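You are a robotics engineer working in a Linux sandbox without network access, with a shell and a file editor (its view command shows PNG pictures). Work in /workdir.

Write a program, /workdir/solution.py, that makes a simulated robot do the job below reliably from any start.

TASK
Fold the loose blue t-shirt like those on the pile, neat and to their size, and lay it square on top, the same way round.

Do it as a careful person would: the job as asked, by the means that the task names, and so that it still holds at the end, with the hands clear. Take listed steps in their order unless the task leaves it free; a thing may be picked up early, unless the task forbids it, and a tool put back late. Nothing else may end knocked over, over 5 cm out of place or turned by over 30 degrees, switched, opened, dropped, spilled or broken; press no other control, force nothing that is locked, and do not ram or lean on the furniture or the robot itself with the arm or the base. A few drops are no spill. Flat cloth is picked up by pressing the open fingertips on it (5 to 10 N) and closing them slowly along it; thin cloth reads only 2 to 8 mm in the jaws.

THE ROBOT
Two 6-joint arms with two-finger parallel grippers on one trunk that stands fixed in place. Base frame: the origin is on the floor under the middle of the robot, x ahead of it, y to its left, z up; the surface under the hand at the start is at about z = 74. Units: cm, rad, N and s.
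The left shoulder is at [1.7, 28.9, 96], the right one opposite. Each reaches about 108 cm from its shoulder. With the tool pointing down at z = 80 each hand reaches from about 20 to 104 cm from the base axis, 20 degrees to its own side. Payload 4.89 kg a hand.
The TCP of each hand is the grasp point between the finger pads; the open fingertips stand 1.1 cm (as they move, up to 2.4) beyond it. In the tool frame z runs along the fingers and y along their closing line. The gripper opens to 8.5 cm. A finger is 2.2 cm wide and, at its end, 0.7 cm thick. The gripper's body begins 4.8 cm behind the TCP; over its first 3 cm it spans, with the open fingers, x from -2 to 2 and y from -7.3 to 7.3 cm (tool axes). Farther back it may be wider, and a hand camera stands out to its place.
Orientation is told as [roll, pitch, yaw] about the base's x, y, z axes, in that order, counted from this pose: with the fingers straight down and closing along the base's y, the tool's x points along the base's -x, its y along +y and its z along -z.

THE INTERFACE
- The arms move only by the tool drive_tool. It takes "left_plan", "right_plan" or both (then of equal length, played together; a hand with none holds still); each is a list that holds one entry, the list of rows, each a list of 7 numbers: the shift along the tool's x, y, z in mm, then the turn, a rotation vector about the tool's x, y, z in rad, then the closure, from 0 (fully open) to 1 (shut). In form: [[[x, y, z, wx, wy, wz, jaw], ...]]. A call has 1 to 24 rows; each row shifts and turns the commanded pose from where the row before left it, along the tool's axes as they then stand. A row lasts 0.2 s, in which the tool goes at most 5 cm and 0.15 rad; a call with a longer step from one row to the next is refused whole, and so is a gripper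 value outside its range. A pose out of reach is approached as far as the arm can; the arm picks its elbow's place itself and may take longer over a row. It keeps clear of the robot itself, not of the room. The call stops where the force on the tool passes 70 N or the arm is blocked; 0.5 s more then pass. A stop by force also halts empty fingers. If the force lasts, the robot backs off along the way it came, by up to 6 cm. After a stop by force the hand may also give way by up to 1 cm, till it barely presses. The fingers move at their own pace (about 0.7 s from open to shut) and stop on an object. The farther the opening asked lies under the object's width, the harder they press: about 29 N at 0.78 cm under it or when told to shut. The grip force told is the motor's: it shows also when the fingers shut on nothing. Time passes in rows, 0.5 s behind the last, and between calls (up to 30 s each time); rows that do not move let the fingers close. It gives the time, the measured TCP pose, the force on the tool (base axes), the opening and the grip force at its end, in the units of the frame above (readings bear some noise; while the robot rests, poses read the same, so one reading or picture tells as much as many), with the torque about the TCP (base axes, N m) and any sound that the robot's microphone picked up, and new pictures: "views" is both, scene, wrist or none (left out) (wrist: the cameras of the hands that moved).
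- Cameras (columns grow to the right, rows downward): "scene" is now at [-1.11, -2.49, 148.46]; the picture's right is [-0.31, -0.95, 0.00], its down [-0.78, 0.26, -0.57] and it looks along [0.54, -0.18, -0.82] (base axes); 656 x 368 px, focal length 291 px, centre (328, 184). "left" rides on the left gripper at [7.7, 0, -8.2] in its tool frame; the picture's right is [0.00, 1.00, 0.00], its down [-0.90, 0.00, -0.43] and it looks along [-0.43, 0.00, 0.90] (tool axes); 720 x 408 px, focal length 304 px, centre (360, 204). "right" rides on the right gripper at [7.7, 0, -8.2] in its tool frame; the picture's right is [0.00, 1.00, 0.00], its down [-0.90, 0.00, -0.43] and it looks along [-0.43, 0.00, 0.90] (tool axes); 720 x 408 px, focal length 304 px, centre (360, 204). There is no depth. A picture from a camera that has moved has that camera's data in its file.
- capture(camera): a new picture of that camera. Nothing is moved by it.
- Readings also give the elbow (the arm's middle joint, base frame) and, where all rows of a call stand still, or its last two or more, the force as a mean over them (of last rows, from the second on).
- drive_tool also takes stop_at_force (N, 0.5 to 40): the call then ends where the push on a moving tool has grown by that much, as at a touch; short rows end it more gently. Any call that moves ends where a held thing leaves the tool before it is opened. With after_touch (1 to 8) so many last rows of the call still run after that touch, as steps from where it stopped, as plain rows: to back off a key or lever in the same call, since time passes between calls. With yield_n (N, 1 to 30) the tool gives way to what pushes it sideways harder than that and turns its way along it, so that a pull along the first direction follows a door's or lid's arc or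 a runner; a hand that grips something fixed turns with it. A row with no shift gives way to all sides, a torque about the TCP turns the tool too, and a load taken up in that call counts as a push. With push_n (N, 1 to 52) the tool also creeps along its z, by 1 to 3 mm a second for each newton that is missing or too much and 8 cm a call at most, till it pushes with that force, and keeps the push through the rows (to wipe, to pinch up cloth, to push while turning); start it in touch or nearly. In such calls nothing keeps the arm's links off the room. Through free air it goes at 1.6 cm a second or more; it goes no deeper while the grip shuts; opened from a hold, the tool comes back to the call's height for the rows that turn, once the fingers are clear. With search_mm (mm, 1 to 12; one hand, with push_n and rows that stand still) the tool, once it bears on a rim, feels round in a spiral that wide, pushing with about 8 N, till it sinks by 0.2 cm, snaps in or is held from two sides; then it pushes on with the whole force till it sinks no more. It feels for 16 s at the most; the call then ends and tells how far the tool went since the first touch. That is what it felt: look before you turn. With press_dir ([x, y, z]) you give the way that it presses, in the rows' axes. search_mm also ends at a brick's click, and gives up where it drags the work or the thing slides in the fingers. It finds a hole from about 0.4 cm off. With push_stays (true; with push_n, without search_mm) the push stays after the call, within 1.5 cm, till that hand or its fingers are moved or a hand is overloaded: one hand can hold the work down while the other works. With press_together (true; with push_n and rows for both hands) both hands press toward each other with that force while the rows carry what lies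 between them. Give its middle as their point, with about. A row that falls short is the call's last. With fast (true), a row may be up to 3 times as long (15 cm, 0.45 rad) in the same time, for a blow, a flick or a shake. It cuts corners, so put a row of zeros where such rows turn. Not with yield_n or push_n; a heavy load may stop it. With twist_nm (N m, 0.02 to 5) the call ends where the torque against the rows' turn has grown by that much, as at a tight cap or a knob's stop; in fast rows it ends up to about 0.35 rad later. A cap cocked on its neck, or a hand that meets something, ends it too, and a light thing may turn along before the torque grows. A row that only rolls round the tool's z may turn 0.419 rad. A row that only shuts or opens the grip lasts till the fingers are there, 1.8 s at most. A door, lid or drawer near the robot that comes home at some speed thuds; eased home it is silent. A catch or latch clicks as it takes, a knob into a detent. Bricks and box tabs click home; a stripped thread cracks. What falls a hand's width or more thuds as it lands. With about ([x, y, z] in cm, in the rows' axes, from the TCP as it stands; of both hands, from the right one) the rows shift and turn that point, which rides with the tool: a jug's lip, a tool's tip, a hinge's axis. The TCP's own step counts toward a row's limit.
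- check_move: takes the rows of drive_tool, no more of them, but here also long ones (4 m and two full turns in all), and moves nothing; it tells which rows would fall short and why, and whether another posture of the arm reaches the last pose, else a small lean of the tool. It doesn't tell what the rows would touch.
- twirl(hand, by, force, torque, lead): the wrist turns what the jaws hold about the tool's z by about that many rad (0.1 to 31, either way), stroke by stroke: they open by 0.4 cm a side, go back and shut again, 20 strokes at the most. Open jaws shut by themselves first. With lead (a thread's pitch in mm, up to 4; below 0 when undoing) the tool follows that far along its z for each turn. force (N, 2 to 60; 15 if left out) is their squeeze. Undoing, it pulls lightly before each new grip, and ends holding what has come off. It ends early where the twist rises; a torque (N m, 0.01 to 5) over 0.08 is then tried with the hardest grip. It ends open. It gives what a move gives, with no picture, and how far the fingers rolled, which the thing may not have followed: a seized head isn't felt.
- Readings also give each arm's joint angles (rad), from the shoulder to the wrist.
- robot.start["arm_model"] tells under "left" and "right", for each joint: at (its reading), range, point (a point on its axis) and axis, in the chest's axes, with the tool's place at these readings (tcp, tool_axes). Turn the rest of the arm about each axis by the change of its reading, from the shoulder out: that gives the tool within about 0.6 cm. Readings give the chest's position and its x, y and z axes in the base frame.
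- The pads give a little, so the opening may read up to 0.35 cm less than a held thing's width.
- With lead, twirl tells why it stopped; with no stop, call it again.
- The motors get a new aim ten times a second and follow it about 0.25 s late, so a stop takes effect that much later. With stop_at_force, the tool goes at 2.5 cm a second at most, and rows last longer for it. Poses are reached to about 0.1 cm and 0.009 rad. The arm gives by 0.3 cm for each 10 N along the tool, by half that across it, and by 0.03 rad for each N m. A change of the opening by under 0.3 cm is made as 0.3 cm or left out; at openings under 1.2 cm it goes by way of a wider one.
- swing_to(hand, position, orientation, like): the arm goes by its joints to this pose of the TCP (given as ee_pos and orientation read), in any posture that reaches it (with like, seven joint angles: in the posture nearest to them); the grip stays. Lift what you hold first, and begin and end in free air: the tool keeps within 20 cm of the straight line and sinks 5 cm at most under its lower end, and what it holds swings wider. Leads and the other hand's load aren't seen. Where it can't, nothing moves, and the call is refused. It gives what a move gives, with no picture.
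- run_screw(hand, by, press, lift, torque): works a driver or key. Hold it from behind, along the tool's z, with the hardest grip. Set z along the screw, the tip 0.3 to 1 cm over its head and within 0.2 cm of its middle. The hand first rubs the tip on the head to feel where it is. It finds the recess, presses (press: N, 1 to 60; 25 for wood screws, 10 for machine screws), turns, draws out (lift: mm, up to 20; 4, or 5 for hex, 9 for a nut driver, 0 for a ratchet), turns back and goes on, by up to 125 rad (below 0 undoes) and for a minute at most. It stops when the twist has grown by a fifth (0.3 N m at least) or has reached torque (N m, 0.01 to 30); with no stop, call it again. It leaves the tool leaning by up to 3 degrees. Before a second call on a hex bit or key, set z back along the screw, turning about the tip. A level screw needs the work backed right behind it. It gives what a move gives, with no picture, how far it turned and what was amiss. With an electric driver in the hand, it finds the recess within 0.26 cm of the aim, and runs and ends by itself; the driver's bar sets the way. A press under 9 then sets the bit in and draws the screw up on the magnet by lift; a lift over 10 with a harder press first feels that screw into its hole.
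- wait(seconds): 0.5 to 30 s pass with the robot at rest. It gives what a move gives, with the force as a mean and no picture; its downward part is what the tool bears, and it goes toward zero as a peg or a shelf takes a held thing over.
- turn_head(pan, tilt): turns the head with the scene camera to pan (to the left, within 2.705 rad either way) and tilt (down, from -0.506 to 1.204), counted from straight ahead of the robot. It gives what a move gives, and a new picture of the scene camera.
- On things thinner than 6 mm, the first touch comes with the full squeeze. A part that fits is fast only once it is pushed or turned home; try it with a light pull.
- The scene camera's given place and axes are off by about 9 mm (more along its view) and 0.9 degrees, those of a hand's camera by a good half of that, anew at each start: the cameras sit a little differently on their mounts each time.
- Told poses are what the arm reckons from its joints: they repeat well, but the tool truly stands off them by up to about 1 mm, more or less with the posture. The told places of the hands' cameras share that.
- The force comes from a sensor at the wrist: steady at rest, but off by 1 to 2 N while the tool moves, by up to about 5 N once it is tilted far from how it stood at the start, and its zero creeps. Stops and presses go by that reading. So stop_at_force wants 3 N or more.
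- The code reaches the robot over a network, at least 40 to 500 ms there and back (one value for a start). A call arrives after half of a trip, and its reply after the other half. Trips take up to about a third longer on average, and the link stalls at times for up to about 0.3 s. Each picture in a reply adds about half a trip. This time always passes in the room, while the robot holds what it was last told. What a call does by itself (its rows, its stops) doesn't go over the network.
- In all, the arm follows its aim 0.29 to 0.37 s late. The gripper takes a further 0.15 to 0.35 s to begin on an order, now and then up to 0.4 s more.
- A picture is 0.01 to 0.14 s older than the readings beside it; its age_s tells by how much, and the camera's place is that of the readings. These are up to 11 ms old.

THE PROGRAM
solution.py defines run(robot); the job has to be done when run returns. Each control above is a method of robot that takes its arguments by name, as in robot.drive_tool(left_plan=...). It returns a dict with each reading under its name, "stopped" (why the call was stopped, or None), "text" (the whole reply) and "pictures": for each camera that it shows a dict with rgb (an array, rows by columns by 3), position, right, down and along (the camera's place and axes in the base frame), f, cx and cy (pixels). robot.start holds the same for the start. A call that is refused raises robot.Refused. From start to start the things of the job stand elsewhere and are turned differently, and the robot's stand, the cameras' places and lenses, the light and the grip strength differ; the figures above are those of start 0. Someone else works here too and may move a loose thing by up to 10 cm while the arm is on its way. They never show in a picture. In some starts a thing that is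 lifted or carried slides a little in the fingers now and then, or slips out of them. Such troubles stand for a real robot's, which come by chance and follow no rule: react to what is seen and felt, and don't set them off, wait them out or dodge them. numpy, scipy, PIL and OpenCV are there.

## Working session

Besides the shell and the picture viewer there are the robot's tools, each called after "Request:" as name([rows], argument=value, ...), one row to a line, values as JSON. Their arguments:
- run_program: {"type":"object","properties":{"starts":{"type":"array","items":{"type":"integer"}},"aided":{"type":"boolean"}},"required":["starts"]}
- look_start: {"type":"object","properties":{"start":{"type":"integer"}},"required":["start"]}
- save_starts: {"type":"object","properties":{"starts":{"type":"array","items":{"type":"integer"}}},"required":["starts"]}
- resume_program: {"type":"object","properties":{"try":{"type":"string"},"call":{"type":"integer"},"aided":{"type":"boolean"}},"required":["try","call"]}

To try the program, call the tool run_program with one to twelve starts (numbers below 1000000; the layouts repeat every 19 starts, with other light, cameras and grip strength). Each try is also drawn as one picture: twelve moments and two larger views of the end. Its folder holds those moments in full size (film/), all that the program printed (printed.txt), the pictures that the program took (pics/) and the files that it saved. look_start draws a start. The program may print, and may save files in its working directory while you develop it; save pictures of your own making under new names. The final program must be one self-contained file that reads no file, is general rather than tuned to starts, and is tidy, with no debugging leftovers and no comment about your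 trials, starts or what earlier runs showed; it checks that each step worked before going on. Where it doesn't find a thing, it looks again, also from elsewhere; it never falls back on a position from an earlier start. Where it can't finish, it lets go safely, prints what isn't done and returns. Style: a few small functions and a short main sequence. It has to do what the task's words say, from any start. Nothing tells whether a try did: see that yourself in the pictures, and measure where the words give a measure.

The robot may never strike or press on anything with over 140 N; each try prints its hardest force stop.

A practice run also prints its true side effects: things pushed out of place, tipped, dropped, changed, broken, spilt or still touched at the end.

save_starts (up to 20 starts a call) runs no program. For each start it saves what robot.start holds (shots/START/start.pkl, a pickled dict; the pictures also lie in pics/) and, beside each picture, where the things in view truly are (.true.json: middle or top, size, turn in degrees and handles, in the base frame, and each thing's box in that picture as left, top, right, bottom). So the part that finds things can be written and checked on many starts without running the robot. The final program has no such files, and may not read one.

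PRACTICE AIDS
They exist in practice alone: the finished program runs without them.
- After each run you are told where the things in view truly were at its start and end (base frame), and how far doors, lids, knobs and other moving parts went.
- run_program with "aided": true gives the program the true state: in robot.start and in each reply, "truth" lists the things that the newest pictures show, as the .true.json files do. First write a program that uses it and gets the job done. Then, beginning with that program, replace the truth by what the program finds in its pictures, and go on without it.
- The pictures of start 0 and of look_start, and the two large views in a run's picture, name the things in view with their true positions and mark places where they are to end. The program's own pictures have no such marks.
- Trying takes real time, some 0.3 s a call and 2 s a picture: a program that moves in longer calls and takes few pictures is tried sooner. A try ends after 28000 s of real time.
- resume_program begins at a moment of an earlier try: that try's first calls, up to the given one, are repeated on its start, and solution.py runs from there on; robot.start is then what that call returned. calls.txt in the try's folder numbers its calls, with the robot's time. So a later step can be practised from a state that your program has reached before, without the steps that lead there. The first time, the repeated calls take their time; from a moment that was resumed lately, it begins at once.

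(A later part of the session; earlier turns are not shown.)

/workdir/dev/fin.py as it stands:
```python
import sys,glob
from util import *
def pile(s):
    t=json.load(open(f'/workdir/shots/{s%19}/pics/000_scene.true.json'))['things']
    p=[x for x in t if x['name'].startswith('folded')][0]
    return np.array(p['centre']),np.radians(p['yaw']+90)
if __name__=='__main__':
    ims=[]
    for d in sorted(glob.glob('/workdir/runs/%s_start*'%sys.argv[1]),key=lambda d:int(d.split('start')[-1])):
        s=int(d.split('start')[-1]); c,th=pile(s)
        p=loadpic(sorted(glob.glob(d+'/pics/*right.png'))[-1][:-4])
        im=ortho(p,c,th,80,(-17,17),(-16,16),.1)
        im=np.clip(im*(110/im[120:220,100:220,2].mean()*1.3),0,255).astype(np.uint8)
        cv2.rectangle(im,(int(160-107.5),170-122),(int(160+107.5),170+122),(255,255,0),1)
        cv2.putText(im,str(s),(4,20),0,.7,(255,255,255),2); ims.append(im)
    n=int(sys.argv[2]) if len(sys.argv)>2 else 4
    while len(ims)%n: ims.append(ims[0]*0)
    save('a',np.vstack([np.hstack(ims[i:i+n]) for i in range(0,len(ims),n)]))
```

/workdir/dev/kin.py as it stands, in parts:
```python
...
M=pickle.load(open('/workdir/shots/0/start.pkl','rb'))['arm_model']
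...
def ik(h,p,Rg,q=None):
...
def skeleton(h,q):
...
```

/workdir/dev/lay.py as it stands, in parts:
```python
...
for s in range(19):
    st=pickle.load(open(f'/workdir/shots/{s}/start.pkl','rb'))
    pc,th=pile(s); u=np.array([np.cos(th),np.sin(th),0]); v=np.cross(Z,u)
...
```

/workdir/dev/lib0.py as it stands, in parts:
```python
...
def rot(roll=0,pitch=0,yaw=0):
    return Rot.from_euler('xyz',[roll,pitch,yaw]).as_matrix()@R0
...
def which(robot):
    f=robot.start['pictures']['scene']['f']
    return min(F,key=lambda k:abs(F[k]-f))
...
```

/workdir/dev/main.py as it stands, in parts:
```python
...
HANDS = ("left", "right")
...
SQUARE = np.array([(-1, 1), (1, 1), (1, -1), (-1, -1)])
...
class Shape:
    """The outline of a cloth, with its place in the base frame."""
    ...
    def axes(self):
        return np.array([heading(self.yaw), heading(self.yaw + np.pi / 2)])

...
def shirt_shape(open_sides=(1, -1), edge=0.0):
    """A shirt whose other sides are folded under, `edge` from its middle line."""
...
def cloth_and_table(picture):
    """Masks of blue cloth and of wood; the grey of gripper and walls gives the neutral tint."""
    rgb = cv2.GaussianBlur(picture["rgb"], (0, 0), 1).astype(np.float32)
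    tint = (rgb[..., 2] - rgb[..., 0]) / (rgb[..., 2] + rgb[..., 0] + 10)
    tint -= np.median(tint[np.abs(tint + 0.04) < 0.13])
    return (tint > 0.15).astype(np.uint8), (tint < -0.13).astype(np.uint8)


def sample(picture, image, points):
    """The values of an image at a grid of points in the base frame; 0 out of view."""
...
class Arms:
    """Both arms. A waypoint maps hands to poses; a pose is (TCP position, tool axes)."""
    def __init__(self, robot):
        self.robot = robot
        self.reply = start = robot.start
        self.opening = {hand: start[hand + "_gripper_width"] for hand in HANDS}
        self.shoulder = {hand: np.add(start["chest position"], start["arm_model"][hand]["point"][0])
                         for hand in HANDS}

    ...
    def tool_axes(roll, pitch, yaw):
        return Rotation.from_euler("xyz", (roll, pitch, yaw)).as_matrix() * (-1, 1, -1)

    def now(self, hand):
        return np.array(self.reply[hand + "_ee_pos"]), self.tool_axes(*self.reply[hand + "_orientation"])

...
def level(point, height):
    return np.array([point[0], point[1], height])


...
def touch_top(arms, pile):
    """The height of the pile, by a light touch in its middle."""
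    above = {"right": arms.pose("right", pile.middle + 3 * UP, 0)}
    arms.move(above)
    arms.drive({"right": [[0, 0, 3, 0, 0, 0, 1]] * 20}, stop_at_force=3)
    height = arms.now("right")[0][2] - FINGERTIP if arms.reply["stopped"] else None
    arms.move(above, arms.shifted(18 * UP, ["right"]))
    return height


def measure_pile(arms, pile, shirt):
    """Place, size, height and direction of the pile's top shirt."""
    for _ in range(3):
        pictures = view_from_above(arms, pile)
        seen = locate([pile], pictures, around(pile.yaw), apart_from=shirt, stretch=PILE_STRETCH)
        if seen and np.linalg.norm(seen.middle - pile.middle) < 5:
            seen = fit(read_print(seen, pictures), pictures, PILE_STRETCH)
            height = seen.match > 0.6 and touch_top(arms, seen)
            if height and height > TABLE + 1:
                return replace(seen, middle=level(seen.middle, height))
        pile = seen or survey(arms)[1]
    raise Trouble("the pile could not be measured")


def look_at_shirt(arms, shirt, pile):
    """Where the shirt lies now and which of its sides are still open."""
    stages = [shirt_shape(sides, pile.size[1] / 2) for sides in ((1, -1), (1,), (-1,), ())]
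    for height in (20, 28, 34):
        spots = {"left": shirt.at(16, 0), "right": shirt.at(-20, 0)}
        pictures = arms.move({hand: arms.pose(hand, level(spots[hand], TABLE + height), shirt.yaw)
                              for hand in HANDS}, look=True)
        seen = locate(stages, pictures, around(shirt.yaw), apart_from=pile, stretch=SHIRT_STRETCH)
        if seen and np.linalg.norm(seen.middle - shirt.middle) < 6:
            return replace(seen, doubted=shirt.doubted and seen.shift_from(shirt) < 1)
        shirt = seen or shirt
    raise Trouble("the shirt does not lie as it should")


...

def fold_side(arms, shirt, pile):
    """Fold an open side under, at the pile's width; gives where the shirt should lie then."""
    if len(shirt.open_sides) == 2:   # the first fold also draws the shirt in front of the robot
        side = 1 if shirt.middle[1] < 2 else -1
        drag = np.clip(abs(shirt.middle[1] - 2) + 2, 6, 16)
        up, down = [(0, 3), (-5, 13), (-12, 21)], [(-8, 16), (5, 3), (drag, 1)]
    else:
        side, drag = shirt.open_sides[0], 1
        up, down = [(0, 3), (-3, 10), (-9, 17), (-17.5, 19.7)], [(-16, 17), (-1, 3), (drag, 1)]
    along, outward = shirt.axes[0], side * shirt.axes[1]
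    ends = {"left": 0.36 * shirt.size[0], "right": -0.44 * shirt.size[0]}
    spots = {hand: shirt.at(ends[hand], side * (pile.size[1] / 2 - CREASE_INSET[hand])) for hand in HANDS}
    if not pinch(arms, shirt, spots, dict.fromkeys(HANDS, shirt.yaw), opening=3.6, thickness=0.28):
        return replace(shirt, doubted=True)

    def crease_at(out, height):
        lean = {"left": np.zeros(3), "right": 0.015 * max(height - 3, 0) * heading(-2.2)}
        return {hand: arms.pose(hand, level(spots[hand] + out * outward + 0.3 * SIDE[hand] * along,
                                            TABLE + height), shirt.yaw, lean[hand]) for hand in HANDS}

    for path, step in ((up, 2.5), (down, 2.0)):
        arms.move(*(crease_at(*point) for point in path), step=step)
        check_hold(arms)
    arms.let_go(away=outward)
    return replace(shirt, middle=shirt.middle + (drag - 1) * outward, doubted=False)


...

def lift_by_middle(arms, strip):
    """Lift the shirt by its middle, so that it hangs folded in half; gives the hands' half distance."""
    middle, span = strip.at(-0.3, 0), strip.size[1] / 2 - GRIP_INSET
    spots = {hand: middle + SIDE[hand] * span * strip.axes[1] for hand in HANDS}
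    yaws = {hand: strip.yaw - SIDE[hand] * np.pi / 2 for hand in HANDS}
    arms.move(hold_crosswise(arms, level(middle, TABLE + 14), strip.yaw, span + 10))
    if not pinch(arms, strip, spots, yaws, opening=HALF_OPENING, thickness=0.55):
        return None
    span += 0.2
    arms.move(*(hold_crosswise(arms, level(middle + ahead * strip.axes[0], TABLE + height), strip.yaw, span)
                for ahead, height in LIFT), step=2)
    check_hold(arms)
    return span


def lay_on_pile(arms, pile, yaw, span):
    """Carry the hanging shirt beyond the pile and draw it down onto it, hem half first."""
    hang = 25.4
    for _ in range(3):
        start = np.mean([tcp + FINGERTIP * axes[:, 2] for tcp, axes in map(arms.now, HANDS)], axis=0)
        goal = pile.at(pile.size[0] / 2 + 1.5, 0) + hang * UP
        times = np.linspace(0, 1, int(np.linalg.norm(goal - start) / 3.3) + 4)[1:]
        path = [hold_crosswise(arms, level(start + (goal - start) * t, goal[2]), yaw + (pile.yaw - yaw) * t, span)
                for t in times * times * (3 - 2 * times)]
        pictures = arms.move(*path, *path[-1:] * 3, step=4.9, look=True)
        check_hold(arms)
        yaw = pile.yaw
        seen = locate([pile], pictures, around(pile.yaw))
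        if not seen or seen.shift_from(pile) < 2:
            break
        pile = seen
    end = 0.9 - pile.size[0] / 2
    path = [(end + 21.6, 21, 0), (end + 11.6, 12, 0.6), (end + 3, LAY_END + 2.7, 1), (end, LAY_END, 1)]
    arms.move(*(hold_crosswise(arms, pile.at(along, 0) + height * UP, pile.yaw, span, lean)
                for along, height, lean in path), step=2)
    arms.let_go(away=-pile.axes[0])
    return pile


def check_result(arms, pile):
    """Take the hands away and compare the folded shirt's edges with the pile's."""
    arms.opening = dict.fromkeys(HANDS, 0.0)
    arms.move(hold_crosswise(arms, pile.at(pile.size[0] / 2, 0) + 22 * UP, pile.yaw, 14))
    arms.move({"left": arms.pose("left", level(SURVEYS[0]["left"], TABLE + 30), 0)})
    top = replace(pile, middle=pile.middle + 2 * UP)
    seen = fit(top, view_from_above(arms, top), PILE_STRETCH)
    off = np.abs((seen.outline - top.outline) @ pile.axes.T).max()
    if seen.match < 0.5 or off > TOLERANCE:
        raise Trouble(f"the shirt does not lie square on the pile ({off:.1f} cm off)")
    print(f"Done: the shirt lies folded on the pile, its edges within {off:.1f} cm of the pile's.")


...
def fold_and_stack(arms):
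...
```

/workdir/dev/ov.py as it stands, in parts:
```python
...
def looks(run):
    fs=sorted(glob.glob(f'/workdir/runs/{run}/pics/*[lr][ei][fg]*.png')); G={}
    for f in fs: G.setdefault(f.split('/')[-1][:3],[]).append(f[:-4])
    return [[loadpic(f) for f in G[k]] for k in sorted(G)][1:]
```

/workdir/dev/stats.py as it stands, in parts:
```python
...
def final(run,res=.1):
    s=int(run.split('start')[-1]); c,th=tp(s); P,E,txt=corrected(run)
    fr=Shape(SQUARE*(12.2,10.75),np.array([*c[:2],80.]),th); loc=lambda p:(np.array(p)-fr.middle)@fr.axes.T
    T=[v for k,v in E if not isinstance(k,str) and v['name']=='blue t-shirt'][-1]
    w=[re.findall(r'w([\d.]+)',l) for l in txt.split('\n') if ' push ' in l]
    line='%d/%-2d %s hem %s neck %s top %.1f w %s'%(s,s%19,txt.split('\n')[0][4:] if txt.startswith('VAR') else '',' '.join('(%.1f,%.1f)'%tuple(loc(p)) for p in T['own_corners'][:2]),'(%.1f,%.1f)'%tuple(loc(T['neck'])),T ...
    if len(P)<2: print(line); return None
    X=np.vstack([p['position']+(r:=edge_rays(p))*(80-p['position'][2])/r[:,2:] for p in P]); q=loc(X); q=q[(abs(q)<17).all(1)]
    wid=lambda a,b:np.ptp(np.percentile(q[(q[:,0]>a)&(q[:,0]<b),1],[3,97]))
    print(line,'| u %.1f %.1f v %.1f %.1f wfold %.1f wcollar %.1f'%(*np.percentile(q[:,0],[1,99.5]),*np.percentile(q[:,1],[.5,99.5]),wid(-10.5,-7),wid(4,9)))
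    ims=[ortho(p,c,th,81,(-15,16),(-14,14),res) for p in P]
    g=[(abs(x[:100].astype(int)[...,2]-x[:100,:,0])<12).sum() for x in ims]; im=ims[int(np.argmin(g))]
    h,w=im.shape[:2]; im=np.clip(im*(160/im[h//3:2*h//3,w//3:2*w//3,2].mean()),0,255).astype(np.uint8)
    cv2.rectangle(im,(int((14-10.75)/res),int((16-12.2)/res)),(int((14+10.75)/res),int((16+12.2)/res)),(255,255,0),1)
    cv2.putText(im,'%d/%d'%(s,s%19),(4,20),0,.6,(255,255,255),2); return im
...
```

View /workdir/my/a.png

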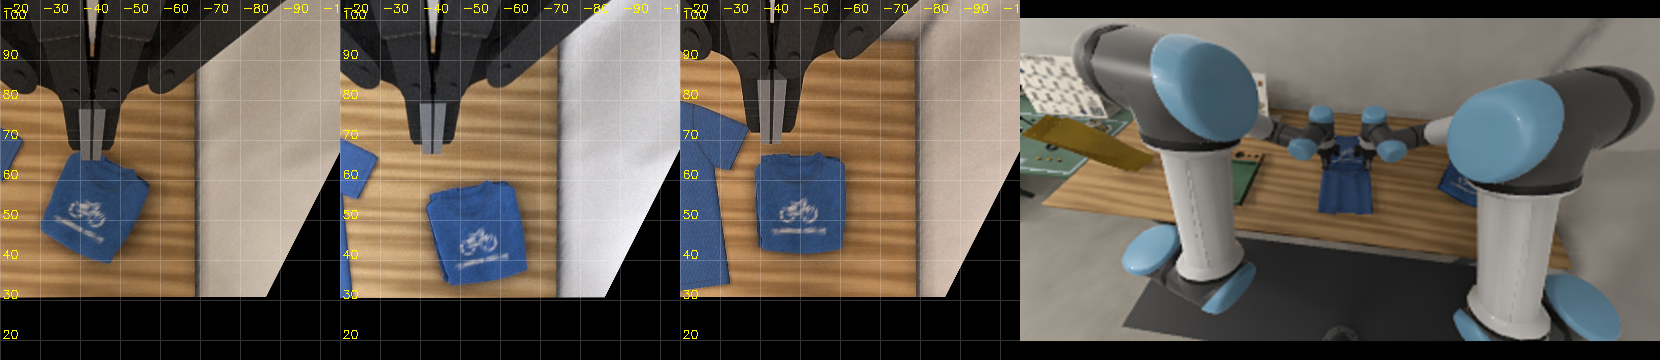

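```bash
cd /workdir/dev && cat > wall.py <<'EOF'
from ov import *
from fin import pile as tp
import json
W={}
for k in range(19):
    P=[]
    for d in glob.glob('/workdir/runs/0[01][09]_start*'):
        if int(d.split('start')[-1])%19==k and '/00' not in d.replace('/009','/x'): P+=[looks(d.split('/')[-1])[0][1]]
    for s in (k,*[x for x in range(100,120) if x%19==k]): P+=[pickle.load(open(f'/workdir/shots/{s}/start.pkl','rb'))['pictures']['right']]
    cells=np.stack(np.meshgrid(np.arange(10.0,120,.5),np.arange(-110.0,-20,.5),74,indexing='ij'),-1)[:,:,0]
    m=sum(sample(p,cloth_and_table(p)[1],cells) for p in P)>0.5
    ys=[cells[i,np.argmax(r),1] for i,r in enumerate(m) if r.sum()>10 and 45<cells[i,0,0]<75]
    xs=[cells[len(c)-1-np.argmax(c[::-1]),j,0] for j,c in enumerate(m.T) if c.sum()>10]
    c,th=tp(k); W[k]=(float(np.percentile(ys,30)),float(np.percentile(xs,80)))
    print(k,'pile',c[:2],'%.0f'%np.degrees(th),'table end y %.1f'%W[k][0],'gap %.1f'%(c[1]-W[k][0]),'back x %.0f'%W[k][1])
json.dump(W,open('walls.json','w'))
from kin import *
import kin
from lib0 import rot
for name,p,o in [('217 hit',(52,-56.2,99.8),(.09,-.02,1.08)),('217 carry',(60.1,-56.6,105.8),(0,0,1.08)),('217 end',(40.2,-46.4,81.9),(.35,-.09,1.06)),('226 hit',(52.4,-64.8,99),(.12,-.03,1.75)),('226 carry',(59.9,-59.2,106),(0,0,1.75)),('226 end',(38,-63.4,81.8),(.35,-.1,1.73))]:
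    q,e=ik('right',np.array(p),rot(*o)); a,l=skeleton('right',q)
    print(name,[(l[i],a[i].round(1).tolist()) for i in (24,36,48,60,72)])
EOF
python wall.py
```

```text
0 pile [ 46.  -52.5] 24 table end y -84.0 gap 31.5 back x 101
1 pile [ 41.  -47.1] -10 table end y -74.0 gap 26.9 back x 96
2 pile [ 42.1 -43.6] 18 table end y -74.0 gap 30.4 back x 94
3 pile [ 52.7 -49.4] 1 table end y -78.5 gap 29.1 back x 94
4 pile [ 49.3 -45.3] 32 table end y -74.0 gap 28.7 back x 95
5 pile [ 50.5 -39.5] 25 table end y -65.0 gap 25.5 back x 95
6 pile [ 44.1 -47.2] -9 table end y -74.8 gap 27.6 back x 96
7 pile [ 43.2 -47. ] -4 table end y -74.5 gap 27.5 back x 95
8 pile [ 52.6 -43.3] -26 table end y -68.5 gap 25.2 back x 96
9 pile [ 52.8 -40.9] -10 table end y -69.0 gap 28.1 back x 104
10 pile [ 41.2 -40.5] 0 table end y -73.0 gap 32.5 back x 95
11 pile [ 59.4 -35.8] -20 table end y -64.0 gap 28.2 back x 100
12 pile [ 48.4 -60.1] 14 table end y -84.0 gap 23.9 back x 99
13 pile [ 49.  -50.9] -17 table end y -74.0 gap 23.1 back x 94
14 pile [ 58.3 -40.6] 5 table end y -62.5 gap 21.9 back x 105
15 pile [ 38.7 -48.5] 2 table end y -74.0 gap 25.5 back x 96
16 pile [ 40.  -46.2] 3 table end y -74.5 gap 28.3 back x 96
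17 pile [ 45.3 -53.2] 12 table end y -74.5 gap 21.3 back x 95
18 pile [ 47.3 -50.4] -6 table end y -74.0 gap 23.6 back x 94
217 hit [('fore', [7.8, -42.3, 138.5]), ('w1', [38.4, -62.7, 124.8]), ('w2', [45.4, -52.1, 124.8]), ('tool', [53.7, -57.7, 123.9]), ('cam', [48.9, -63.5, 107.8])]
217 carry [('fore', [11.6, -44.3, 138.1]), ('w1', [45.2, -62.9, 130.0]), ('w2', [51.3, -51.7, 130.0]), ('tool', [60.1, -56.6, 130.0]), ('cam', [56.5, -63.4, 114.0])]
217 end [('fore', [10.7, -44.2, 138.2]), ('w1', [31.7, -57.8, 108.0]), ('w2', [38.6, -47.1, 108.0]), ('tool', [46.4, -52.2, 104.5]), ('cam', [38.6, -55.1, 88.9])]
226 hit [('fore', [11.3, -45.4, 138.0]), ('w1', [39.7, -68.5, 124.0]), ('w2', [47.7, -58.7, 124.0]), ('tool', [55.4, -65.0, 123.0]), ('cam', [54.8, -72.4, 106.9])]
226 carry [('fore', [12.0, -44.8, 138.0]), ('w1', [44.8, -64.8, 130.2]), ('w2', [51.4, -54.0, 130.2]), ('tool', [59.9, -59.2, 130.2]), ('cam', [61.3, -66.8, 114.2])]
226 end [('fore', [13.3, -48.4, 137.4]), ('w1', [30.8, -66.3, 107.2]), ('w2', [39.9, -57.5, 107.2]), ('tool', [46.6, -64.3, 104.4]), ('cam', [42.1, -71.3, 88.7])]
```

```bash
cd /workdir/dev && nproc && cat > fake.py <<'EOF'
import sys,json,pickle,inspect,numpy as np
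from multiprocessing import Pool
import main as M
from main import *
import kin
from fin import pile as tp
np.set_printoptions(precision=1,suppress=True,linewidth=220)
W=json.load(open('/workdir/dev/walls.json'))
class Fake:
    class Refused(Exception): pass
    def __init__(s,k):
        s.start=pickle.load(open(f'/workdir/shots/{k}/start.pkl','rb')); s.k=k; s.rec=[]
        s.p={h:np.array(s.start[h+'_ee_pos']) for h in HANDS}; s.R={h:Arms.tool_axes(*s.start[h+'_orientation']) for h in HANDS}
        s.q={h:np.array(s.start[h+'_joint angles']) for h in HANDS}; s.jaw={h:0 for h in HANDS}; s.e={h:0 for h in HANDS}
    def drive_tool(s,views='none',**kw):
        plans={h:kw[h+'_plan'][0] for h in HANDS if h+'_plan' in kw}
        st=[f.function for f in inspect.stack(0)]; tag='>'.join([x for x in st[::-1] if x in ('survey','measure_pile','look_at_shirt','fold_side','lift_by_middle','lay_on_pile','check_result','pinch','let_go')])
        n=len(next(iter(plans.values()))); assert n<=24
        for i in range(n):
            moved=False
            for h,rows in plans.items():
                r=np.array(rows[i]); assert np.linalg.norm(r[:3])<=50.01 and np.linalg.norm(r[3:6])<=.1501,(tag,r)
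                s.jaw[h]=r[6]
                if not r[:6].any(): continue
                s.p[h]=s.p[h]+s.R[h]@r[:3]/10; s.R[h]=s.R[h]@Rotation.from_rotvec(r[3:6]).as_matrix(); moved=True
                if i%2==(n-1)%2: s.q[h],s.e[h]=kin.ik(h,s.p[h],s.R[h],s.q[h])
            if moved and i%2==(n-1)%2: s.rec.append((tag,measure(s.q,s.e,s.k),{h:s.p[h].copy() for h in HANDS}))
        out={'stopped':'x' if 'stop_at_force' in kw else None,'pictures':{h:None for h in plans}}
        for h in HANDS:
            out[h+'_ee_pos']=s.p[h]; out[h+'_orientation']=Rotation.from_matrix(s.R[h]*(-1,1,-1)).as_euler('xyz'); out[h+'_gripper_width']=max(8.5*(1-s.jaw[h]),0.7)
        return out
def measure(q,e,k):
    a,la=kin.skeleton('left',q['left']); b,lb=kin.skeleton('right',q['right'])
    D=np.linalg.norm(a[:,None]-b[None],axis=2); up=np.array([x=='upper' for x in lb]); lf=np.array([x in('fore','upper','elbow') for x in la])
    wy,wx=W[str(k)]
    return dict(wrists=D[~lf][:,~up].min(),upper=D[:,up].min(),fore=D[lf].min(),wall=b[24:72,1].min()-wy,cam=b[72,1]-wy,back=wx-max(a[:,0].max(),b[:,0].max()),
                reach=-max(e.values()),elbow=10*(2.86-q['right'][3]),roll=10*(3.05-max(abs(q[h][6]) for h in HANDS)))
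def go(k):
    t=json.load(open(f'/workdir/shots/{k}/pics/000_scene.true.json'))['things']; T=[x for x in t if x['name']=='blue t-shirt'][0]
    c=np.array(T['own_corners']); hem=(c[0]+c[1])/2; u=np.array(T['neck'])-hem
    S={'shirt':replace(shirt_shape(),middle=hem+u*25/48.4,yaw=np.arctan2(u[1],u[0]),match=1)}
    pc,th=tp(k); pile=Shape(SQUARE*(11.15,10),np.array([pc[0],pc[1],77.6]),th-0.02,match=1)
    M.locate=lambda shapes,*a,**kw:S['shirt'] if len(shapes[0].corners)>4 else replace(pile,middle=level(pile.middle,shapes[0].middle[2]))
    M.search=lambda *a,**kw:pile; M.read_print=lambda *a:pile; M.fit=lambda sh,*a,**kw:replace(sh,match=1)
    if not hasattr(M,'_t'): M._t=M.touch_top; M._f=M.fold_side
    M.touch_top=lambda a,p:M._t(a,p) and 78.1
    def fs(arms,sh,pl):
        r=M._f(arms,sh,pl); d=np.sign((r.middle-sh.middle)@sh.axes[1])
        sides=(-int(d),) if len(sh.open_sides)==2 else ()
        S['shirt']=replace(shirt_shape(sides,9.1),middle=r.middle,yaw=r.yaw,match=1); return r
    M.fold_side=fs; M.print=lambda *a:None
    f=Fake(k); M.fold_and_stack(Arms(f)); return f.rec
LIM=dict(wrists=13,upper=15.5,fore=15,wall=9,cam=5,back=8,reach=-0.3,elbow=1,roll=1)
if __name__=='__main__':
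    with Pool() as p: R=p.map(go,range(19))
    for k,rec in enumerate(R):
        out=[]
        for key,lim in LIM.items():
            tags={}
            for tag,m,pos in rec:
                if m[key]<lim and m[key]<tags.get(tag,(99,))[0]: tags[tag]=(m[key],pos)
            out+=['%s %.1f %s@%s'%(key,v,t,pos['right'].round().astype(int)) for t,(v,pos) in tags.items()]
        print(k,' | '.join(out))
    print('min',{key:round(float(min(m[key] for rec in R for _,m,_ in rec)),1) for key in LIM})
EOF
time python fake.py; python - <<'EOF'
import sys; sys.path.insert(0,'/workdir/dev')
from fake import *
def m(k,pl,ol,pr,orr):
    q={};e={}
    for h,p,o in (('left',pl,ol),('right',pr,orr)): q[h],e[h]=kin.ik(h,np.array(p),Arms.tool_axes(*o))
    print({a:round(float(b),1) for a,b in measure(q,e,k).items()})
m(14,(84,9.8,84.5),(0,0,-.07),(44.1,13.1,83.2),(0,0,-.07)); m(14,(84,9.8,87.5),(0,0,-.07),(44.1,13,85.3),(0,0,-.07))
EOF
```

```text
2
0 
1 wall 8.3 check_result@[ 49 -63 103] | cam 3.5 check_result@[ 49 -63 103]
2 wrists 12.6 lay_on_pile@[ 55 -47 102] | upper 15.4 lay_on_pile>let_go@[ 33 -54  91]
3 
4 wrists 12.2 lay_on_pile@[ 66 -36 106]
5 wrists 12.8 lay_on_pile@[ 64 -41 102] | wall 8.8 measure_pile@[ 59 -46 101] | wall 8.6 lay_on_pile@[ 45 -50  82] | wall 8.2 lay_on_pile>let_go@[ 43 -51  91] | wall 8.1 check_result@[ 51 -50  95]
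6 wall 8.4 check_result@[ 53 -63 103] | cam 4.3 check_result@[ 53 -63 103]
7 wall 8.8 check_result@[ 53 -62 102] | cam 4.9 check_result@[ 53 -62 102]
8 wall 6.7 lay_on_pile@[ 60 -55 104] | wall 3.0 check_result@[ 56 -61 102] | cam 0.8 check_result@[ 56 -61 102]
9 fore 14.7 fold_side>let_go@[45 12 86] | wall 5.9 check_result@[ 61 -57 102] | cam 4.7 check_result@[ 61 -57 102] | reach -1.2 fold_side>let_go@[ 47 -12  86]
10 
11 wall 7.9 lay_on_pile@[ 68 -47 104] | wall 3.5 check_result@[ 65 -53 102] | cam 3.9 check_result@[ 65 -53 102]
12 
13 wall 8.8 measure_pile@[ 58 -58 101] | wall 7.7 lay_on_pile@[ 58 -61 104] | wall 3.4 check_result@[ 55 -68 102] | cam -1.0 check_result@[ 55 -68 102]
14 fore 14.2 fold_side@[43 13 97] | fore 13.7 fold_side>let_go@[44 14 86] | fore 14.9 look_at_shirt@[44  8 91] | wall 5.0 measure_pile@[ 67 -48 101] | wall 4.2 lay_on_pile@[ 51 -48  83] | wall 4.4 lay_on_pile>let_go@[ 48 -49  83] | wall 0.7 check_result@[ 70 -54 102] | cam 1.0 check_result@[ 70 -54 102] | reach -0.7 fold_side>let_go@[ 43 -10  86]
15 upper 14.1 lay_on_pile>let_go@[ 27 -56  91] | wall 8.6 check_result@[ 50 -62 102] | cam 4.0 check_result@[ 50 -62 102]
16 
17 wall 7.9 measure_pile@[ 54 -60 101] | wall 5.5 check_result@[ 59 -65 103] | cam 4.5 lay_on_pile@[ 37 -62  82] | cam 4.1 lay_on_pile>let_go@[ 35 -63  87] | cam 2.1 check_result@[ 59 -65 103]
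18 wall 4.7 check_result@[ 57 -66 102] | cam 0.7 check_result@[ 57 -66 102]
min {'wrists': 12.2, 'upper': 14.1, 'fore': 13.7, 'wall': 0.7, 'cam': -1.0, 'back': 11.4, 'reach': -1.2, 'elbow': 2.4, 'roll': 3.5}
{'wrists': 30.2, 'upper': 43.1, 'fore': 15.2, 'wall': 37.8, 'cam': 76.1, 'back': 21.0, 'reach': -0.0, 'elbow': 12.5, 'roll': 22.2}
{'wrists': 30.3, 'upper': 44.0, 'fore': 14.6, 'wall': 37.0, 'cam': 76.0, 'back': 21.0, 'reach': -0.0, 'elbow': 12.7, 'roll': 22.2}
real	0m5.453s
user	0m10.054s
sys	0m0.159s
```

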